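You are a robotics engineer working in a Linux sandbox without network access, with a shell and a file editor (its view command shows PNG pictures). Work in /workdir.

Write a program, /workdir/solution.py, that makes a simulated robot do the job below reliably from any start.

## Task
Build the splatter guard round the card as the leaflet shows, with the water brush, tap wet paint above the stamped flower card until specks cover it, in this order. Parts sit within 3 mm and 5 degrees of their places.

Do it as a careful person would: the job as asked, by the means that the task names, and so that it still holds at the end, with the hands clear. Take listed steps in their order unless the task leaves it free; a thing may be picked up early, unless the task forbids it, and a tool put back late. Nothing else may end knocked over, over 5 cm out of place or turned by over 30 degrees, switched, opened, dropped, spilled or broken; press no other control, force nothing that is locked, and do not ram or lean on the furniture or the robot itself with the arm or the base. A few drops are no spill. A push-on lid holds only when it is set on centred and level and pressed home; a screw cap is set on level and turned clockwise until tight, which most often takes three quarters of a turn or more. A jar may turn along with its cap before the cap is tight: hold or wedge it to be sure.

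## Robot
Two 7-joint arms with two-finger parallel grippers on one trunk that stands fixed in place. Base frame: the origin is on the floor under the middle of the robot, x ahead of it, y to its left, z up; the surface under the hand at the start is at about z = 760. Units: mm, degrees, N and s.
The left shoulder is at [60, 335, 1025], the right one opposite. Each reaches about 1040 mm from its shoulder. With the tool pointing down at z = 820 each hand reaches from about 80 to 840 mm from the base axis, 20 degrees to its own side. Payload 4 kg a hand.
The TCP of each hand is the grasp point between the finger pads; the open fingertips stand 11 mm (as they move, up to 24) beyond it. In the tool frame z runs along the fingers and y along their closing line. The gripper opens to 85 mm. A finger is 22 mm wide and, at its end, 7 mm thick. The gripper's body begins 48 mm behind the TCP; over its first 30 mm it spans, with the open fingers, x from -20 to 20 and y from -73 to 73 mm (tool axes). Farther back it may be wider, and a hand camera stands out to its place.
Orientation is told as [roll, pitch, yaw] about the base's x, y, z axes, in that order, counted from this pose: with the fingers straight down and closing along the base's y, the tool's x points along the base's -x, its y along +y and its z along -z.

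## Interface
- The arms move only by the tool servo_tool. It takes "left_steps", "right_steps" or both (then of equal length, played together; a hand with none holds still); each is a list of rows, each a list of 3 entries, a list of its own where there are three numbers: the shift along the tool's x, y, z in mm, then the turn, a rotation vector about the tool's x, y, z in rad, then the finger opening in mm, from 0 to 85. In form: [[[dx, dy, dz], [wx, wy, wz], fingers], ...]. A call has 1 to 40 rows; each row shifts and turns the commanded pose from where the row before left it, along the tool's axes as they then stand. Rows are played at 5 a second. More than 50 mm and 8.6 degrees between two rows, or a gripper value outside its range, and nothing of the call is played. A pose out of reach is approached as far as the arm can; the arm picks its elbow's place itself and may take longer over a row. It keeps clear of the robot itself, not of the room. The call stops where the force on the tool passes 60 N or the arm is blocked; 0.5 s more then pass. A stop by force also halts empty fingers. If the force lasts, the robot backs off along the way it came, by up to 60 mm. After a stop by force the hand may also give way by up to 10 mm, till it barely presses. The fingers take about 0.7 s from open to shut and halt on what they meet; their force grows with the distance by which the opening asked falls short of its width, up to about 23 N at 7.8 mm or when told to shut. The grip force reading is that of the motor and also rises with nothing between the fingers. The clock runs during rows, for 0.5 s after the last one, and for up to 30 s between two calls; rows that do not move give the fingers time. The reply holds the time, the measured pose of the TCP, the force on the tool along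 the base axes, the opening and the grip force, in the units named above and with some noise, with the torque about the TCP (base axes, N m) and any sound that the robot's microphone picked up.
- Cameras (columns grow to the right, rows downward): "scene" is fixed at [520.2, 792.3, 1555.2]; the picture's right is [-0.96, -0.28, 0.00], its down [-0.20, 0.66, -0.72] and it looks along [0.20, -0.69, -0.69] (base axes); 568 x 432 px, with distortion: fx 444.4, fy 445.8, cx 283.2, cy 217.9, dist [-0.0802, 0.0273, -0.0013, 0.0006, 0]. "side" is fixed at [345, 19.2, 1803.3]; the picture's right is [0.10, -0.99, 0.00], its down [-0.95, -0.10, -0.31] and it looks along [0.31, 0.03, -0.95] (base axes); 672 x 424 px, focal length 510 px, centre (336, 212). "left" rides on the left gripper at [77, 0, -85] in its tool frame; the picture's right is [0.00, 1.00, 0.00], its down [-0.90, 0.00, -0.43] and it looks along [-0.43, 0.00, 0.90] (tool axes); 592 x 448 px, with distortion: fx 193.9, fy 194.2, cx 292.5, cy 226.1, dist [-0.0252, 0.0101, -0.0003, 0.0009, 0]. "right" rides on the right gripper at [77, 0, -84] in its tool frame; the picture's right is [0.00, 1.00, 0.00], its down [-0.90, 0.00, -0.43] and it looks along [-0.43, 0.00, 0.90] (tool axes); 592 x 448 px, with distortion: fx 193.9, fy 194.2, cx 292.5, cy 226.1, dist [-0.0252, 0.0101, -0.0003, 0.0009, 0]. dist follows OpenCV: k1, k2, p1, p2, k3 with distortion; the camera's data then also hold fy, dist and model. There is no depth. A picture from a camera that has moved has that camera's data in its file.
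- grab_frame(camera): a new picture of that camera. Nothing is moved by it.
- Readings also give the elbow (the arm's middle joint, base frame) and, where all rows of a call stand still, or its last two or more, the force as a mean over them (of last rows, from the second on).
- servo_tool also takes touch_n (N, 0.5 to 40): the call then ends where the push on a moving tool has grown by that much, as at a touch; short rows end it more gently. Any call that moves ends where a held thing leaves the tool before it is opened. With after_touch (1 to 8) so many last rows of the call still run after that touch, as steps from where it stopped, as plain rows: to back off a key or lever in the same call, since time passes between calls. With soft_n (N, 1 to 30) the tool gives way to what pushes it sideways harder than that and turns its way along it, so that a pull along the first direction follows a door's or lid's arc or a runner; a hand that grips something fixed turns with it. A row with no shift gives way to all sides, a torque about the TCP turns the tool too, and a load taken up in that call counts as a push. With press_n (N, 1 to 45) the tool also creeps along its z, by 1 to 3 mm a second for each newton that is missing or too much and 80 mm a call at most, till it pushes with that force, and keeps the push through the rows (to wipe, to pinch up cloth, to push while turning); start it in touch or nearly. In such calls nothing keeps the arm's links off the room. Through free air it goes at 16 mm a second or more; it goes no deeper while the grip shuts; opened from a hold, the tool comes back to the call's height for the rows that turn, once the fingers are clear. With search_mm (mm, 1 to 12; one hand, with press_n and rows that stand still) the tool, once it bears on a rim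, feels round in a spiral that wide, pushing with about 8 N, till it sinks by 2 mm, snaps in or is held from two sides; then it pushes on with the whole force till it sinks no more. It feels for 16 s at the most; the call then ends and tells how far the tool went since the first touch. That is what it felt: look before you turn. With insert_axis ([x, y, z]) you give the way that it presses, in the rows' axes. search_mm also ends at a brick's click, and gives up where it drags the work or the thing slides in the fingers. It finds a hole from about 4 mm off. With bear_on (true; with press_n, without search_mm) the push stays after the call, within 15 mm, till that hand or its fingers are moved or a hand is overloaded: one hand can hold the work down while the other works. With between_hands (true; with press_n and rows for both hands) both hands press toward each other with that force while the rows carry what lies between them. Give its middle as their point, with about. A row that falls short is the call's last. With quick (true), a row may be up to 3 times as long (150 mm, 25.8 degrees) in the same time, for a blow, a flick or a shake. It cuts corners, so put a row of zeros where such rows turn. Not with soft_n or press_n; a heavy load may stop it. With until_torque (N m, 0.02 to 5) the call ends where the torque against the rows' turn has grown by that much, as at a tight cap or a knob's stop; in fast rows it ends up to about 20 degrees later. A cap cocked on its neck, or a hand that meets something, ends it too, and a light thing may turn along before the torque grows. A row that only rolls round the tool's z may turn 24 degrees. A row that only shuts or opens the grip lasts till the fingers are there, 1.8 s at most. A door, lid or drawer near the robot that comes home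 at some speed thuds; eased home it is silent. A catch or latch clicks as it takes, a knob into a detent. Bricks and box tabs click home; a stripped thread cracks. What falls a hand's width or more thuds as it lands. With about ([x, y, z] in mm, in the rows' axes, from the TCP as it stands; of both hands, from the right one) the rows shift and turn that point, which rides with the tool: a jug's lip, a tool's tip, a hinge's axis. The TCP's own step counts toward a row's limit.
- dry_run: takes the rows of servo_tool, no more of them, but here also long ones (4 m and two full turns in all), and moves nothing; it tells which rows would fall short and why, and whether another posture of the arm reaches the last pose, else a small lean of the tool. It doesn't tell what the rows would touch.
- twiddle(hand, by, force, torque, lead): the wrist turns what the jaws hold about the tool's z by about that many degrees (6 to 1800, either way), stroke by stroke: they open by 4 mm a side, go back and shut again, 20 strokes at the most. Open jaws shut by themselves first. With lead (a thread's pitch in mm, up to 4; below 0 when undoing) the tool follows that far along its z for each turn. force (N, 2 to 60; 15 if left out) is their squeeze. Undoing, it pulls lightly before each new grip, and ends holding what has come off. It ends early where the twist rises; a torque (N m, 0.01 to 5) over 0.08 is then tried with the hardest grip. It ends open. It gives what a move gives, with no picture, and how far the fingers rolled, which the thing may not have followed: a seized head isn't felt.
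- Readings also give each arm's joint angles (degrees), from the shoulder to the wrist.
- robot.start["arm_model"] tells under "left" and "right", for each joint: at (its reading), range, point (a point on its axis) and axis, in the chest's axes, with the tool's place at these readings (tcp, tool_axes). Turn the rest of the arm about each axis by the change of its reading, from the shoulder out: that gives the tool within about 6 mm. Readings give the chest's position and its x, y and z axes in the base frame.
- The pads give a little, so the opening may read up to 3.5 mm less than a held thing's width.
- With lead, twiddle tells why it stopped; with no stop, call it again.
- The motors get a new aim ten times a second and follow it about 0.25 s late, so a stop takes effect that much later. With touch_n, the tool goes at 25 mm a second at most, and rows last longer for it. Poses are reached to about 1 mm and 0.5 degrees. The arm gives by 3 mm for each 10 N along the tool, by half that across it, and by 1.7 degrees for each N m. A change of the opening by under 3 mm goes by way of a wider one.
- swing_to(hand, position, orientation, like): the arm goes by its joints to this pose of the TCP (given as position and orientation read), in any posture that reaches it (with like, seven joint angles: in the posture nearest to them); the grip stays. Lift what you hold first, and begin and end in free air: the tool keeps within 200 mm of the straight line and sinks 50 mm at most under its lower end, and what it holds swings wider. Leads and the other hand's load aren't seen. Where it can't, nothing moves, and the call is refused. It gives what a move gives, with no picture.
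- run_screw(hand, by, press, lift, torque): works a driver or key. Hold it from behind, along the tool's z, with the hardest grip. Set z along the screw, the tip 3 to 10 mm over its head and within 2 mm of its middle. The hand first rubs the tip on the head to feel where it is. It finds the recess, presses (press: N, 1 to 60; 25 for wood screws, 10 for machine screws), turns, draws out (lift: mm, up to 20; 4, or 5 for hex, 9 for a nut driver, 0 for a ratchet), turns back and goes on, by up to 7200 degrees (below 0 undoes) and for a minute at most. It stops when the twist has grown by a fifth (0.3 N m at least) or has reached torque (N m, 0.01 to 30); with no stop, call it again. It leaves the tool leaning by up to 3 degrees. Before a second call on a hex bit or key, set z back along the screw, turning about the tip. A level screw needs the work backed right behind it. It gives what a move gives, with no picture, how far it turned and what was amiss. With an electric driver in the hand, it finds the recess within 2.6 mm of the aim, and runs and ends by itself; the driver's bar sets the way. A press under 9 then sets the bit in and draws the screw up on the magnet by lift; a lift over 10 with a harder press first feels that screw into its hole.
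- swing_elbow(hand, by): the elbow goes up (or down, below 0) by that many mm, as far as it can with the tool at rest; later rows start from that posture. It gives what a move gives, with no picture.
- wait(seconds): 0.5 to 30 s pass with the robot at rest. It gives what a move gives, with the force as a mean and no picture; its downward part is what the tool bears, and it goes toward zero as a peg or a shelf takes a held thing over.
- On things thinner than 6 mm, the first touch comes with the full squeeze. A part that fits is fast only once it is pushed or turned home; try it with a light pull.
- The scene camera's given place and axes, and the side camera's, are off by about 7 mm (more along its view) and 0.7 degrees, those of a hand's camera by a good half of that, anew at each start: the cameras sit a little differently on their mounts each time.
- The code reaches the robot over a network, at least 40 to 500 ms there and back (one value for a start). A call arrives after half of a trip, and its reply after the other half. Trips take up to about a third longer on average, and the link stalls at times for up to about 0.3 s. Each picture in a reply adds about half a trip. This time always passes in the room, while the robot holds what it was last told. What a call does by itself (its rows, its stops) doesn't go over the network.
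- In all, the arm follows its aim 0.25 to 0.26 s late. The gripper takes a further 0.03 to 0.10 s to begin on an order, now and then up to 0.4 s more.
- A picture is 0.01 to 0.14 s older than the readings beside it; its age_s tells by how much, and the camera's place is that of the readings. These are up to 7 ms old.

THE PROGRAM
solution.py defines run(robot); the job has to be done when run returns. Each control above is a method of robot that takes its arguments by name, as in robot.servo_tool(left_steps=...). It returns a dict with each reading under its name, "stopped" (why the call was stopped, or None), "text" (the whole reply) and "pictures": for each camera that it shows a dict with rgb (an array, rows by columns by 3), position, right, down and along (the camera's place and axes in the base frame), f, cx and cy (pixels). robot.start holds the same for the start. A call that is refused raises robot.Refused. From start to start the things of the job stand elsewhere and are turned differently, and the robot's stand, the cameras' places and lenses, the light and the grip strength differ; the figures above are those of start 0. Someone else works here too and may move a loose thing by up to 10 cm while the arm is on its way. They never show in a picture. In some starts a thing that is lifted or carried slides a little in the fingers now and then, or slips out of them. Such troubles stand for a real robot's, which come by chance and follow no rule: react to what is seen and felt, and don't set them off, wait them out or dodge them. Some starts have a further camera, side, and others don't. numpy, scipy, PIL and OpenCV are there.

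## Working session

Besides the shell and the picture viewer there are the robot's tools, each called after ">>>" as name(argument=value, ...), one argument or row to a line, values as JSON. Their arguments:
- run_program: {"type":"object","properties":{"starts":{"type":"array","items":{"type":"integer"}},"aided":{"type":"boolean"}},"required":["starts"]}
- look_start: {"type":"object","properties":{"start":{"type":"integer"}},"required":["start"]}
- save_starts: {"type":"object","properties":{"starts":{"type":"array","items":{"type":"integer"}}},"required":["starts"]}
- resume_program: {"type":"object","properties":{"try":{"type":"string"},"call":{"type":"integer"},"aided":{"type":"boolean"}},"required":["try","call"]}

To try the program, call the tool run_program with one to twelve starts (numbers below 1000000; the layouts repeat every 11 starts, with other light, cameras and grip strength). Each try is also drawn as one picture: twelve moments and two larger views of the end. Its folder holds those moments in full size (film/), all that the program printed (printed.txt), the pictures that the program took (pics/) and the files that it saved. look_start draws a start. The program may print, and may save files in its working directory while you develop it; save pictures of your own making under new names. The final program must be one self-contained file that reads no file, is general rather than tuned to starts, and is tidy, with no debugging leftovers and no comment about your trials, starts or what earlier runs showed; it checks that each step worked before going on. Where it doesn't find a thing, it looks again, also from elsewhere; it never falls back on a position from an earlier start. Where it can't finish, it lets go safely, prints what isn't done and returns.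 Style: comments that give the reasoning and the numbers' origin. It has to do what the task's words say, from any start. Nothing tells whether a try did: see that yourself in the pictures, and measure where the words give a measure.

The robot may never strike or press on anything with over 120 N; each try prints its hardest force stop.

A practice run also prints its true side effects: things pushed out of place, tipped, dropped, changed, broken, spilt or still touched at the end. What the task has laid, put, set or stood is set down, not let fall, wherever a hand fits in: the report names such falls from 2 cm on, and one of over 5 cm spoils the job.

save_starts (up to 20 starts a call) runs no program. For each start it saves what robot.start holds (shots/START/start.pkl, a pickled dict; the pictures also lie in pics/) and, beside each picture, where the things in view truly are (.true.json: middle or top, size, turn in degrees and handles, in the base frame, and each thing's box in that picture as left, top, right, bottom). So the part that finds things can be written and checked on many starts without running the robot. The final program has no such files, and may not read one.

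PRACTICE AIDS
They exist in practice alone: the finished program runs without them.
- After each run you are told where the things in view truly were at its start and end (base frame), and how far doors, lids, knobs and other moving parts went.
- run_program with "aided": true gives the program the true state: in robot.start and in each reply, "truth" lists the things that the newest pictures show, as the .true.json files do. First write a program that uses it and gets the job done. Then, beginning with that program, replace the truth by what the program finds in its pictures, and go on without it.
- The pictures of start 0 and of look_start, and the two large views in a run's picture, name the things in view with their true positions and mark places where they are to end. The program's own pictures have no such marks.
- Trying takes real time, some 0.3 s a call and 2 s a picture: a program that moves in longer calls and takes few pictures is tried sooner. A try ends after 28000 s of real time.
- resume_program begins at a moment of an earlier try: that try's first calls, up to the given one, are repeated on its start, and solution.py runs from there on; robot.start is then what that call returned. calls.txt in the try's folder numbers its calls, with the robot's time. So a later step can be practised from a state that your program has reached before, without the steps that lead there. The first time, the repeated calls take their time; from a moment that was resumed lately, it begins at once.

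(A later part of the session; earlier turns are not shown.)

```bash
cd /workdir && cat src/80_paint* src/90_run*
```

```text
# ---------------------------------------------------------------- spattering the card

# The knocks work the brush down across the pads, so it starts 3 above their middle.
PEN = jaws(tips_at((0, 0, -3), X, 13), X, -Y)
ASIDE = (-40, 125)      # from the card's middle: where a drop from the brush does no harm
TIP = 107.0         # the tuft's end in the brush's frame
# The arms follow rows at 5 a second by about two thirds, so 82 mm each way knock
# the brush's head smartly on one open finger and on the other, 36 from the middle.
STROKE = 82 * np.array([0.5, -1, 1, -1, 1, -1, 1, -1, 1, -0.4, 0, 0, 0])
KNOCK, CLAMP = 69, 58       # where along the brush the right hand taps its head, and where it holds it
# The card is judged in 6 by 3 cells, each 34 by 26.
CELLS = plane_grid(34 * np.arange(-2.5, 3), 26 * np.arange(-1, 2), 0)[..., :2]
ENOUGH, ENOUGH_EACH = 160, 4


def on_brush(T):
    return Grasp(T, 13, 29, 0, T, True)


def fork(x):
    """The right hand round the brush's head, one finger above it and one below."""
    return jaws((x, 0, 0), Y, -Z) @ shift(z=4)


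def nozzle_shift(B, picture):
    """How far the brush stands out beyond pose B, by where its black nozzle ends in the tuft; nan if not seen."""
    xs = np.arange(-25, 25, 0.5)
    # The nozzle is only 4 thick, so five lines side by side are searched; on each, 11 mm before a place and 5 after it.
    lines = plane_grid(93.5 + xs, np.arange(-2, 3), 0)[:, :, None, [0, 2, 1]] + np.outer(np.arange(-10.5, 5), X)
    red = sample(picture.map("log"), picture.project(apply(B, lines)))[..., 0]
    before, after = red[..., :11].mean(2), red[..., 11:].mean(2)
    best = np.unravel_index((after - 2 * before).argmax(), before.shape)
    log("  nozzle", xs[best[0]], after[best] - before[best])
    return xs[best[0]] if after[best] - before[best] > 0.3 else np.nan


def spray(aim):
    """The specks to expect in each cell from one round of taps: some 25, in a cloud a little right of the tip."""
    return 6 * np.exp(-0.5 * (((CELLS - aim - (-3, -12)) / (26, 21)) ** 2).sum(-1))


class Painter(Builder):
    """The left hand holds the brush like a pen and taps its head between the open fingers of the right."""

    def __init__(self, robot):
        super().__init__(robot)
        self.specks = np.zeros(CELLS.shape[:2])
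        self.loads = 0
        self.dip_depth = 0.0

    def card_frame(self):
        return level(*self.card.T[:2, 3], MAT + 0.4, heading(self.rail.T[:3, 0]))

    def dab(self, x, height):
        """The left hand's pose with the tuft over the pink paint."""
        tip = apply(self.palette.T, (x - 11, 27, 0))
        return shift(*tip[:2], MAT + height) @ turn(Y, 50) @ shift(-TIP) @ inv(self.brush.T)

    def load_brush(self):
        """Rub the wet tuft in the paint, whose top is about 6 above the mat."""
        self.confirm(self.palette, [self.look("left")])
        rub = [self.dab(x, 5 - self.dip_depth) for x in (-2.5, 2.5) * 6]
        self.move("left", self.dab(0, 27), HOLD, *rub, self.dab(0, 50), step=10)
        self.loads += 1

    def hands_at(self, B, at=KNOCK, stroke=0.0):
        """Both hands' poses for the brush at B, with the fork that much lower than the brush's head."""
        poses = {"left": B @ inv(self.brush.T), "right": B @ fork(at)}
        # Shaken hard at full stretch, the right arm sinks; there the left one does more of the stroke.
        share = 0.5 - 0.25 * ramp(np.linalg.norm(poses["right"][:3, 3] - SHOULDER["right"]), 820, 970)
        for hand, way in (("left", (1 - share) * stroke * B[:3, 2]), ("right", -share * stroke * B[:3, 2])):
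            # Each arm swings from its shoulder, as a nearly straight wrist can't keep up.
            T, arm = poses[hand], poses[hand][:3, 3] - SHOULDER[hand]
            poses[hand] = pose(T[:3, 3] + way, Rotation.from_rotvec(np.cross(arm, way) / (arm @ arm)).as_matrix() @ T[:3, :3])
        return poses

    def tapping_pose(self, aim):
        """The brush with its tip over the aim, as low as the guard lets the hands swing.

        Its heading suits both wrists; pitch and roll lean the stroke 20 degrees
        toward the back panel, so that paint flung upward stays within the guard.
        """
        points = self.obstacles("left", other_hand=False)
        for height in range(130, 230, 5):
            B = self.card_frame() @ level(*aim, height, -55) @ turn(Y, 11) @ turn(X, -16) @ shift(-TIP)
            sweep = (self.hands_at(B, stroke=s) for s in STROKE.max() * np.linspace(0.85, -0.85, 7))
            if all(self.room(T["right"], 85, points) > 18 < self.room(T["left"], 13, points, self.brush, 0) for T in sweep):
                break
        log("  tap pose", aim, height)
        return B

    def into_fork(self, B):
        goals = self.hands_at(B)
        moves = [("right", goals["right"] @ shift(z=-90), 85), ("left", goals["left"])]
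        leftward = goals["left"][1, 3] > self.aim["left"][1, 3]
        for move in moves[::-1] if leftward else moves:     # so that the arms don't cross
            self.travel(*move)
        self.move("right", goals["right"], *REST)

    def move_both(self, poses, **options):
        stopped = self.go_both({hand: [T[hand] for T in poses] + REST for hand in OTHER}, **options)
        self.check_holds()
        if stopped or any(max(apart(poses[-1][hand], self.measured(hand))) > 6 for hand in OTHER):
            raise Trouble(f"the hands were held up: {stopped or 'out of reach'}")

    def carry_to(self, B, at=KNOCK):
        """Both hands together, in equal short steps so that the head stays between the fingers."""
        now = self.where(self.brush)
        n = int(apart(now, B)[0] // 25) + 1
        self.move_both([self.hands_at(shift(*(1 - k / n) * (now - B)[:3, 3]) @ B, at) for k in range(1, n + 1)])

    def regrip(self, squeeze=False):
        """The right hand holds the head, which sets the brush straight, while the left grips it anew."""
        self.carry_to(self.tapping_pose(ASIDE), CLAMP)
        self.grip("right", self.brush, on_brush(fork(CLAMP)))
        self.brush.T = self.brush.T @ shift(np.nan_to_num(nozzle_shift(self.where(self.brush), self.look("right"))))
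        log("  held", true_brush(self))
        self.move("left", self.where(self.brush) @ PEN, *REST, step=5)
        if squeeze:     # the full grip on the barrel wets the tuft
            self.move("left", 0, *REST, 19)
        self.grip("left", self.brush, on_brush(PEN))
        self.move("right", 85, *REST)

    def tap(self, aim):
        B = self.tapping_pose(aim)
        self.carry_to(B)
        # If the brush has slid, a knock on its soft barrel would pump a blot onto the card.
        if not abs(nozzle_shift(self.where(self.brush), self.look("right"))) < 6:
            self.regrip()
            self.carry_to(B)
        log("  before", true_brush(self), self.last["left_finger_force"])
        self.move_both([self.hands_at(B, stroke=s) for s in STROKE], quick=True, step=149, swing=25)
        log("  after", self.last["left_finger_force"], self.look("right") and true_brush(self))

    def count_specks(self):
        """Specks in each cell, from a close look through the guard's open end; hidden parts count pro rata."""
        frame = self.card_frame()
        views = [frame @ tool((-112, 0, height), tilt, toward, toward)
                 for height in (40, 60, 90) for tilt, toward in ((30, 0), (35, 20), (40, 25), (40, 45))]
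        T = self.standpoint("right", views, 0, 8)
        if T is None:
            raise Trouble("there is no view of the card")
        self.travel("right", T)
        picture = self.look("right")
        grid = apply(frame, plane_grid(np.arange(-102, 102, 0.5), np.arange(-39, 39, 0.5), 0))
        at = picture.project(grid)
        plan = np.log(np.maximum(sample(picture.balanced(), at, cv2.INTER_CUBIC), 1) + 6)
        red, green, _ = cv2.split(cv2.GaussianBlur(plan, (0, 0), 0.8))
        # Pink wider than 4 mm is the flower or a blot. A speck is a small spot that lacks green but not red.
        pink = (red - green > np.median(red - green) + 0.1).astype(np.uint8)
        hidden = (cv2.morphologyEx(pink, cv2.MORPH_OPEN, np.ones((9, 9), np.uint8)) > 0) | ~picture.shows(at)
        for U, boxes in self.screens():
            hidden |= ray_hits(apply(inv(U), picture.place), apply(inv(U), grid.reshape(-1, 3)), boxes).reshape(hidden.shape)
        free = ~ndimage.maximum_filter(hidden, 13)
        depth = hollow(green, 13) - 0.8 * hollow(red, 13)
        peaks = free & (depth > 0.035) & (depth == ndimage.maximum_filter(depth, 5))
        counts, shares = (image.reshape(6, 68, 3, 52).sum((1, 3)) for image in (peaks, free / (68 * 52)))
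        log_specks(self, picture, frame, grid[peaks], counts, shares)
        return np.where(shares > 0.3, counts / np.maximum(shares, 0.6), np.maximum(counts, min(counts.mean(), ENOUGH_EACH)))

    def covered(self):
        return self.specks.sum() >= ENOUGH and self.specks.min() >= ENOUGH_EACH

    def spatter(self):
        """One load of paint lasts two rounds of taps; each is aimed where the card has fewest specks."""
        self.fetch(self.brush, lambda g: 0 if g.final and g.plain[2, 0] > 0 else np.inf)
        aims = list(itertools.product(range(-80, 81, 10), range(-16, 33, 8)))
        self.into_fork(self.tapping_pose(ASIDE))
        while True:
            log("===== load", self.loads); save(self, "load")
            self.regrip(squeeze=True)
            self.move("right", self.aim["right"] @ shift(z=-90), 0)
            self.travel("left", self.dab(0, 60))
            if self.loads:
                before, self.specks = self.specks.sum(), self.count_specks()
                if self.covered() or self.loads >= 7:
                    return
                if self.specks.sum() < before + 10:     # the tuft took up no paint
                    self.dip_depth = min(self.dip_depth + 1.5, 4.5)
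            self.load_brush()
            expected = self.specks
            for first_round in (True, False):
                aim = max(aims, key=lambda aim: np.log(expected + spray(aim) + 1).sum())
                expected = expected + spray(aim)
                if first_round:
                    self.into_fork(self.tapping_pose(aim))
                else:       # a round can work the brush 10 down the pads, and at 17 it would fall
                    self.regrip()
                self.tap(aim)

    def put_back(self, place):
        points = self.obstacles("right", self.brush, other_hand=False)
        self.fetch(self.brush, lambda g: np.inf if g.final else self.fitness("right", place @ g.plain, g, points, 40), "right")
        self.set_down("right", place)
        self.confirm(self.brush, [self.look("right")])

    def paint(self):
        place = level(*self.brush.T[:3, 3], heading(self.brush.T[:3, 0]))
        self.persist(self.spatter)
        log("===== put back"); save(self, "put")
        self.persist(self.put_back, place)
        if not self.covered():
            print("Not done in full: some of the card still has few specks.")


# ---------------------------------------------------------------- the job

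def run(robot):
    job = Painter(robot)
    steps = [("finding the things", job.survey), ("building the guard", job.build),
             ("spattering the card", job.paint), ("the last check of the guard", job.build)]
    try:
        while steps:
            steps[0][1]()
            print(f"Done: {steps.pop(0)[0]}.")
    except (Trouble, robot.Refused) as trouble:
        log(traceback.format_exc())
        print(f"Giving up: {trouble}. Not done: {', '.join(name for name, _ in steps)}.")
    job.stand_clear()
```

>>> run_program(
  starts=[121,122,124,125,128,130],
  aided=true,
)

```text
start 121: the program ran to its end; ended at 656 s after 356 calls; force stops 0; side effects: none; picture: runs/067_start121/film.png
truly, at the start (base frame, mm): grooved post middle [617.0, -103.0, 812.0], turned -90.0 degrees; long guard panel middle [691.0, 15.0, 805.0], turned 0.0 degrees; grooved post middle [618.0, -248.0, 801.0], turned -38.0 degrees; long guard panel middle [691.0, -23.0, 805.0], turned 0.0 degrees; short guard panel middle [687.0, -61.0, 798.0], turned 0.0 degrees; wooden guard brace middle [687.0, -150.0, 774.0], turned 0.0 degrees; wooden tapping rod middle [687.0, -186.0, 786.0], turned -90.0 degrees; water brush middle [710.0, 116.0, 770.0], turned 90.0 degrees; stamped flower card middle [743.0, 279.0, 763.0], its own corners [[635.0, 322.0, 763.0], [636.0, 233.0, 763.0], [852.0, 235.0, 763.0], [851.0, 324.0, 763.0]], 100% lying open; water brush head middle [640.0, 116.0, 770.0], turned 90.0 degrees; small project board middle [687.0, -85.0, 773.0], turned -90.0 degrees
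truly, at the end (base frame, mm): grooved post middle [617.0, -103.0, 812.0], turned -90.0 degrees; long guard panel middle [691.0, 15.0, 805.0], turned 0.0 degrees; grooved post middle [618.0, -248.0, 801.0], turned -38.0 degrees; long guard panel middle [691.0, -23.0, 805.0], turned 0.0 degrees; short guard panel middle [687.0, -61.0, 798.0], turned 0.0 degrees; wooden guard brace middle [687.0, -150.0, 774.0], turned 0.0 degrees; wooden tapping rod middle [687.0, -186.0, 786.0], turned -90.0 degrees; water brush middle [645.0, 490.0, 912.0], turned 55.0 degrees; stamped flower card middle [743.0, 279.0, 763.0], its own corners [[635.0, 322.0, 763.0], [636.0, 233.0, 763.0], [852.0, 235.0, 763.0], [851.0, 324.0, 763.0]], 100% lying open; water brush head middle [681.0, 434.0, 892.0], turned 55.0 degrees; porcelain palette middle [720.0, 535.0, 771.0], turned -55.0 degrees; cutting mat middle [801.0, 350.0, 761.0], turned -90.0 degrees; green guard rail middle [876.0, 279.0, 770.0], turned -90.0 degrees; splatter guard leaflet middle [984.0, 360.0, 902.0], turned -90.0 degrees; small project board middle [687.0, -85.0, 773.0], turned -90.0 degrees; paper offcut middle [955.0, 606.0, 763.0], its own corners [[910.0, 642.0, 763.0], [902.0, 583.0, 763.0], [1001.0, 569.0, 763.0], [1009.0, 629.0, 763.0]], 100% lying open
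truly, parts that move: water brush tuft turns from 0 (shut) to 65 (open) degrees: 0 at the start, 0 to 0.3 on the way, 0.1 at the end

start 122: the program ran to its end; ended at 319 s after 167 calls; force stops 0; side effects: none; picture: runs/067_start122/film.png
truly, at the start (base frame, mm): grooved post middle [741.0, -101.0, 774.0], turned -85.0 degrees; long guard panel middle [596.0, 8.0, 805.0], turned 0.0 degrees; grooved post middle [607.0, -244.0, 801.0], turned 145.0 degrees; long guard panel middle [595.0, -30.0, 805.0], turned 0.0 degrees; short guard panel middle [591.0, -68.0, 798.0], turned 0.0 degrees; wooden guard brace middle [591.0, -158.0, 774.0], turned 0.0 degrees; wooden tapping rod middle [591.0, -193.0, 786.0], turned -90.0 degrees; water brush middle [610.0, 116.0, 770.0], turned 90.0 degrees; stamped flower card middle [643.0, 278.0, 763.0], its own corners [[535.0, 322.0, 763.0], [536.0, 233.0, 763.0], [752.0, 235.0, 763.0], [751.0, 323.0, 763.0]], 100% lying open; water brush head middle [540.0, 116.0, 770.0], turned 90.0 degrees; small project board middle [591.0, -92.0, 773.0], turned -90.0 degrees; cutting mat middle [701.0, 350.0, 761.0], turned -90.0 degrees; green guard rail middle [776.0, 279.0, 770.0], turned -90.0 degrees; splatter guard leaflet middle [884.0, 360.0, 902.0], turned -90.0 degrees; porcelain palette middle [620.0, 535.0, 771.0], turned -55.0 degrees
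truly, at the end (base frame, mm): grooved post middle [741.0, -101.0, 774.0], turned -85.0 degrees; long guard panel middle [596.0, 8.0, 805.0], turned 0.0 degrees; grooved post middle [607.0, -244.0, 801.0], turned 145.0 degrees; long guard panel middle [595.0, -30.0, 805.0], turned 0.0 degrees; short guard panel middle [591.0, -68.0, 798.0], turned 0.0 degrees; wooden guard brace middle [591.0, -158.0, 774.0], turned 0.0 degrees; wooden tapping rod middle [591.0, -193.0, 786.0], turned -90.0 degrees; water brush middle [565.0, 412.0, 952.0], turned 114.0 degrees; stamped flower card middle [643.0, 278.0, 763.0], its own corners [[535.0, 322.0, 763.0], [536.0, 233.0, 763.0], [752.0, 235.0, 763.0], [751.0, 323.0, 763.0]], 100% lying open; water brush head middle [600.0, 369.0, 909.0], turned 114.0 degrees; water brush tuft middle [615.0, 350.0, 890.0], turned to 0.1 degrees (shut 0.0, open 65.0); cutting mat middle [701.0, 350.0, 761.0], turned -90.0 degrees; porcelain palette middle [620.0, 535.0, 771.0], turned -55.0 degrees; green guard rail middle [776.0, 279.0, 770.0], turned -90.0 degrees; splatter guard leaflet middle [884.0, 360.0, 902.0], turned -90.0 degrees; brush cover middle [856.0, 94.0, 771.0], turned 20.0 degrees
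truly, parts that move: water brush tuft turns from 0 (shut) to 65 (open) degrees: 0 at the start, -0.1 to 0.3 on the way, 0.1 at the end

start 124: the program ran to its end; ended at 654 s after 327 calls; force stops 0; side effects: none; picture: runs/067_start124/film.png
truly, at the start (base frame, mm): grooved post middle [653.0, -344.0, 801.0], turned 88.0 degrees; long guard panel middle [591.0, -85.0, 805.0], turned 0.0 degrees; grooved post middle [608.0, -352.0, 801.0], turned -80.0 degrees; long guard panel middle [591.0, -123.0, 805.0], turned 0.0 degrees; short guard panel middle [587.0, -161.0, 798.0], turned 0.0 degrees; wooden guard brace middle [587.0, -250.0, 774.0], turned 0.0 degrees; wooden tapping rod middle [587.0, -286.0, 786.0], turned -90.0 degrees; water brush middle [610.0, 16.0, 770.0], turned 90.0 degrees; stamped flower card middle [643.0, 179.0, 763.0], its own corners [[535.0, 222.0, 763.0], [536.0, 133.0, 763.0], [752.0, 135.0, 763.0], [751.0, 224.0, 763.0]], 100% lying open; small project board middle [587.0, -185.0, 773.0], turned -90.0 degrees; water brush head middle [540.0, 16.0, 770.0], turned 90.0 degrees; sponge middle [745.0, -425.0, 776.0]; paper towel middle [775.0, -280.0, 760.0], its own corners [[721.0, -219.0, 760.0], [710.0, -328.0, 760.0], [829.0, -341.0, 760.0], [840.0, -232.0, 760.0]], 100% lying open; water jug middle [890.0, -410.0, 832.0], turned -30.0 degrees; rinse jar middle [800.0, -150.0, 801.0], turned -90.0 degrees; cutting mat middle [701.0, 250.0, 761.0], turned -90.0 degrees
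truly, at the end (base frame, mm): grooved post middle [653.0, -344.0, 801.0], turned 88.0 degrees; long guard panel middle [591.0, -85.0, 805.0], turned 0.0 degrees; grooved post middle [608.0, -352.0, 801.0], turned -80.0 degrees; long guard panel middle [591.0, -123.0, 805.0], turned 0.0 degrees; short guard panel middle [587.0, -161.0, 798.0], turned 0.0 degrees; wooden guard brace middle [587.0, -250.0, 774.0], turned 0.0 degrees; wooden tapping rod middle [587.0, -286.0, 786.0], turned -90.0 degrees; water brush middle [542.0, 388.0, 910.0], turned 125.0 degrees; stamped flower card middle [643.0, 179.0, 763.0], its own corners [[535.0, 222.0, 763.0], [536.0, 133.0, 763.0], [752.0, 135.0, 763.0], [751.0, 224.0, 763.0]], 100% lying open; water brush head middle [578.0, 332.0, 889.0], turned 122.0 degrees; porcelain palette middle [620.0, 435.0, 771.0], turned -55.0 degrees; cutting mat middle [701.0, 250.0, 761.0], turned -90.0 degrees; green guard rail middle [776.0, 179.0, 770.0], turned -90.0 degrees; splatter guard leaflet middle [884.0, 260.0, 902.0], turned -90.0 degrees; small project board middle [587.0, -185.0, 773.0], turned -90.0 degrees; paper offcut middle [855.0, 506.0, 763.0], its own corners [[810.0, 542.0, 763.0], [802.0, 483.0, 763.0], [901.0, 469.0, 763.0], [909.0, 529.0, 763.0]], 100% lying open
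truly, parts that move: water brush tuft turns from 0 (shut) to 65 (open) degrees: 0 at the start, 0 to 0.3 on the way, 0.1 at the end

start 125: the program ran to its end; ended at 190 s after 98 calls; force stops 0; side effects: water brush/cap is still touched; picture: runs/067_start125/film.png
truly, at the start (base frame, mm): grooved post middle [552.0, -289.0, 801.0], turned -176.0 degrees; long guard panel middle [627.0, -41.0, 805.0], turned 0.0 degrees; grooved post middle [628.0, -324.0, 801.0], turned 136.0 degrees; long guard panel middle [627.0, -79.0, 805.0], turned 0.0 degrees; short guard panel middle [623.0, -117.0, 798.0], turned 0.0 degrees; wooden guard brace middle [622.0, -206.0, 774.0], turned 0.0 degrees; wooden tapping rod middle [622.0, -241.0, 786.0], turned -90.0 degrees; water brush middle [660.0, 66.0, 770.0], turned 90.0 degrees; stamped flower card middle [693.0, 228.0, 763.0], its own corners [[585.0, 272.0, 763.0], [586.0, 183.0, 763.0], [802.0, 185.0, 763.0], [801.0, 273.0, 763.0]], 100% lying open; water brush head middle [590.0, 66.0, 770.0], turned 90.0 degrees; small project board middle [623.0, -141.0, 773.0], turned -90.0 degrees
truly, at the end (base frame, mm): grooved post middle [552.0, -289.0, 801.0], turned -176.0 degrees; long guard panel middle [627.0, -41.0, 805.0], turned 0.0 degrees; grooved post middle [628.0, -324.0, 801.0], turned 136.0 degrees; long guard panel middle [627.0, -79.0, 805.0], turned 0.0 degrees; short guard panel middle [623.0, -117.0, 798.0], turned 0.0 degrees; wooden guard brace middle [622.0, -206.0, 774.0], turned 0.0 degrees; wooden tapping rod middle [622.0, -241.0, 786.0], turned -90.0 degrees; water brush middle [593.0, 438.0, 913.0], turned 118.0 degrees; stamped flower card middle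 [693.0, 228.0, 763.0], its own corners [[585.0, 272.0, 763.0], [586.0, 183.0, 763.0], [802.0, 185.0, 763.0], [801.0, 273.0, 763.0]], 100% lying open; water brush head middle [633.0, 382.0, 900.0], turned 118.0 degrees; water brush tuft middle [650.0, 357.0, 894.0], turned to 0.1 degrees (shut 0.0, open 65.0); porcelain palette middle [670.0, 485.0, 771.0], turned -55.0 degrees; cutting mat middle [751.0, 300.0, 761.0], turned -90.0 degrees; green guard rail middle [826.0, 229.0, 770.0], turned -90.0 degrees; splatter guard leaflet middle [934.0, 310.0, 902.0], turned -90.0 degrees; paper offcut middle [906.0, 555.0, 763.0], its own corners [[860.0, 592.0, 763.0], [852.0, 532.0, 763.0], [951.0, 519.0, 763.0], [959.0, 578.0, 763.0]], 100% lying open
truly, parts that move: water brush tuft turns from 0 (shut) to 65 (open) degrees: 0 at the start, 0 to 0.2 on the way, 0.1 at the end

start 128: the program ran to its end; ended at 604 s after 344 calls; force stops 0; side effects: none; picture: runs/067_start128/film.png
truly, at the start (base frame, mm): grooved post middle [561.0, -348.0, 801.0], turned -150.0 degrees; long guard panel middle [641.0, -85.0, 805.0], turned 0.0 degrees; grooved post middle [708.0, -336.0, 801.0], turned -3.0 degrees; long guard panel middle [641.0, -123.0, 805.0], turned 0.0 degrees; short guard panel middle [637.0, -161.0, 798.0], turned 0.0 degrees; wooden guard brace middle [637.0, -250.0, 774.0], turned 0.0 degrees; wooden tapping rod middle [637.0, -286.0, 786.0], turned -90.0 degrees; water brush middle [660.0, 16.0, 770.0], turned 90.0 degrees; stamped flower card middle [693.0, 178.0, 763.0], its own corners [[585.0, 222.0, 763.0], [586.0, 133.0, 763.0], [802.0, 135.0, 763.0], [801.0, 223.0, 763.0]], 100% lying open; water brush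 head middle [590.0, 16.0, 770.0], turned 90.0 degrees; small project board middle [637.0, -185.0, 773.0], turned -90.0 degrees
truly, at the end (base frame, mm): grooved post middle [561.0, -348.0, 801.0], turned -150.0 degrees; long guard panel middle [641.0, -85.0, 805.0], turned 0.0 degrees; grooved post middle [708.0, -336.0, 801.0], turned -3.0 degrees; long guard panel middle [641.0, -123.0, 805.0], turned 0.0 degrees; short guard panel middle [637.0, -161.0, 798.0], turned 0.0 degrees; wooden guard brace middle [637.0, -250.0, 774.0], turned 0.0 degrees; wooden tapping rod middle [637.0, -286.0, 786.0], turned -90.0 degrees; water brush middle [590.0, 386.0, 913.0], turned 84.0 degrees; stamped flower card middle [693.0, 178.0, 763.0], its own corners [[585.0, 222.0, 763.0], [586.0, 133.0, 763.0], [802.0, 135.0, 763.0], [801.0, 223.0, 763.0]], 100% lying open; water brush head middle [628.0, 330.0, 893.0], turned 84.0 degrees; porcelain palette middle [688.0, 432.0, 771.0], turned -60.0 degrees; cutting mat middle [751.0, 250.0, 761.0], turned -90.0 degrees; green guard rail middle [826.0, 179.0, 770.0], turned -90.0 degrees; splatter guard leaflet middle [934.0, 260.0, 902.0], turned -90.0 degrees; small project board middle [637.0, -185.0, 773.0], turned -90.0 degrees; brush cover middle [906.0, -6.0, 771.0], turned 20.0 degrees
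truly, parts that move: water brush tuft turns from 0 (shut) to 65 (open) degrees: 0 at the start, 0 to 0.3 on the way, 0.1 at the end

start 130: the program ran to its end; ended at 91 s after 42 calls; force stops 0; side effects: none; picture: runs/067_start130/film.png
truly, at the start (base frame, mm): grooved post middle [622.0, -355.0, 801.0], turned -130.0 degrees; long guard panel middle [586.0, -103.0, 805.0], turned 0.0 degrees; grooved post middle [558.0, -364.0, 801.0], turned -77.0 degrees; long guard panel middle [586.0, -141.0, 805.0], turned 0.0 degrees; short guard panel middle [582.0, -179.0, 798.0], turned 0.0 degrees; wooden guard brace middle [583.0, -268.0, 774.0], turned 0.0 degrees; wooden tapping rod middle [583.0, -303.0, 786.0], turned -90.0 degrees; water brush middle [610.0, 16.0, 770.0], turned 90.0 degrees; stamped flower card middle [643.0, 179.0, 763.0], its own corners [[535.0, 222.0, 763.0], [536.0, 133.0, 763.0], [752.0, 135.0, 763.0], [751.0, 224.0, 763.0]], 100% lying open; water brush head middle [540.0, 16.0, 770.0], turned 90.0 degrees; small project board middle [582.0, -203.0, 773.0], turned -90.0 degrees; sponge middle [745.0, -425.0, 776.0]; cutting mat middle [701.0, 250.0, 761.0], turned -90.0 degrees; green guard rail middle [776.0, 179.0, 770.0], turned -90.0 degrees; paper towel middle [775.0, -280.0, 760.0], its own corners [[721.0, -219.0, 760.0], [710.0, -328.0, 760.0], [829.0, -341.0, 760.0], [840.0, -232.0, 760.0]], 100% lying open
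truly, at the end (base frame, mm): grooved post middle [622.0, -355.0, 801.0], turned -130.0 degrees; long guard panel middle [586.0, -103.0, 805.0], turned 0.0 degrees; grooved post middle [558.0, -364.0, 801.0], turned -77.0 degrees; long guard panel middle [586.0, -141.0, 805.0], turned 0.0 degrees; short guard panel middle [582.0, -179.0, 798.0], turned 0.0 degrees; wooden guard brace middle [583.0, -268.0, 774.0], turned 0.0 degrees; wooden tapping rod middle [583.0, -303.0, 786.0], turned -90.0 degrees; water brush middle [609.0, 13.0, 770.0], turned 89.0 degrees; stamped flower card middle [643.0, 179.0, 763.0], its own corners [[535.0, 222.0, 763.0], [536.0, 133.0, 763.0], [752.0, 135.0, 763.0], [751.0, 224.0, 763.0]], 100% lying open; water brush head middle [539.0, 13.0, 770.0], turned 89.0 degrees; small project board middle [582.0, -203.0, 773.0], turned -90.0 degrees; green guard rail middle [776.0, 179.0, 770.0], turned -90.0 degrees; cutting mat middle [701.0, 250.0, 761.0], turned -90.0 degrees; porcelain palette middle [620.0, 435.0, 771.0], turned -55.0 degrees; rinse jar middle [800.0, -150.0, 801.0], turned -90.0 degrees; brush cover middle [856.0, -6.0, 771.0], turned 20.0 degrees
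truly, parts that move: water brush tuft turns from 0 (shut) to 65 (open) degrees: 0 at the start, 0 to 0 on the way, 0 at the end
```

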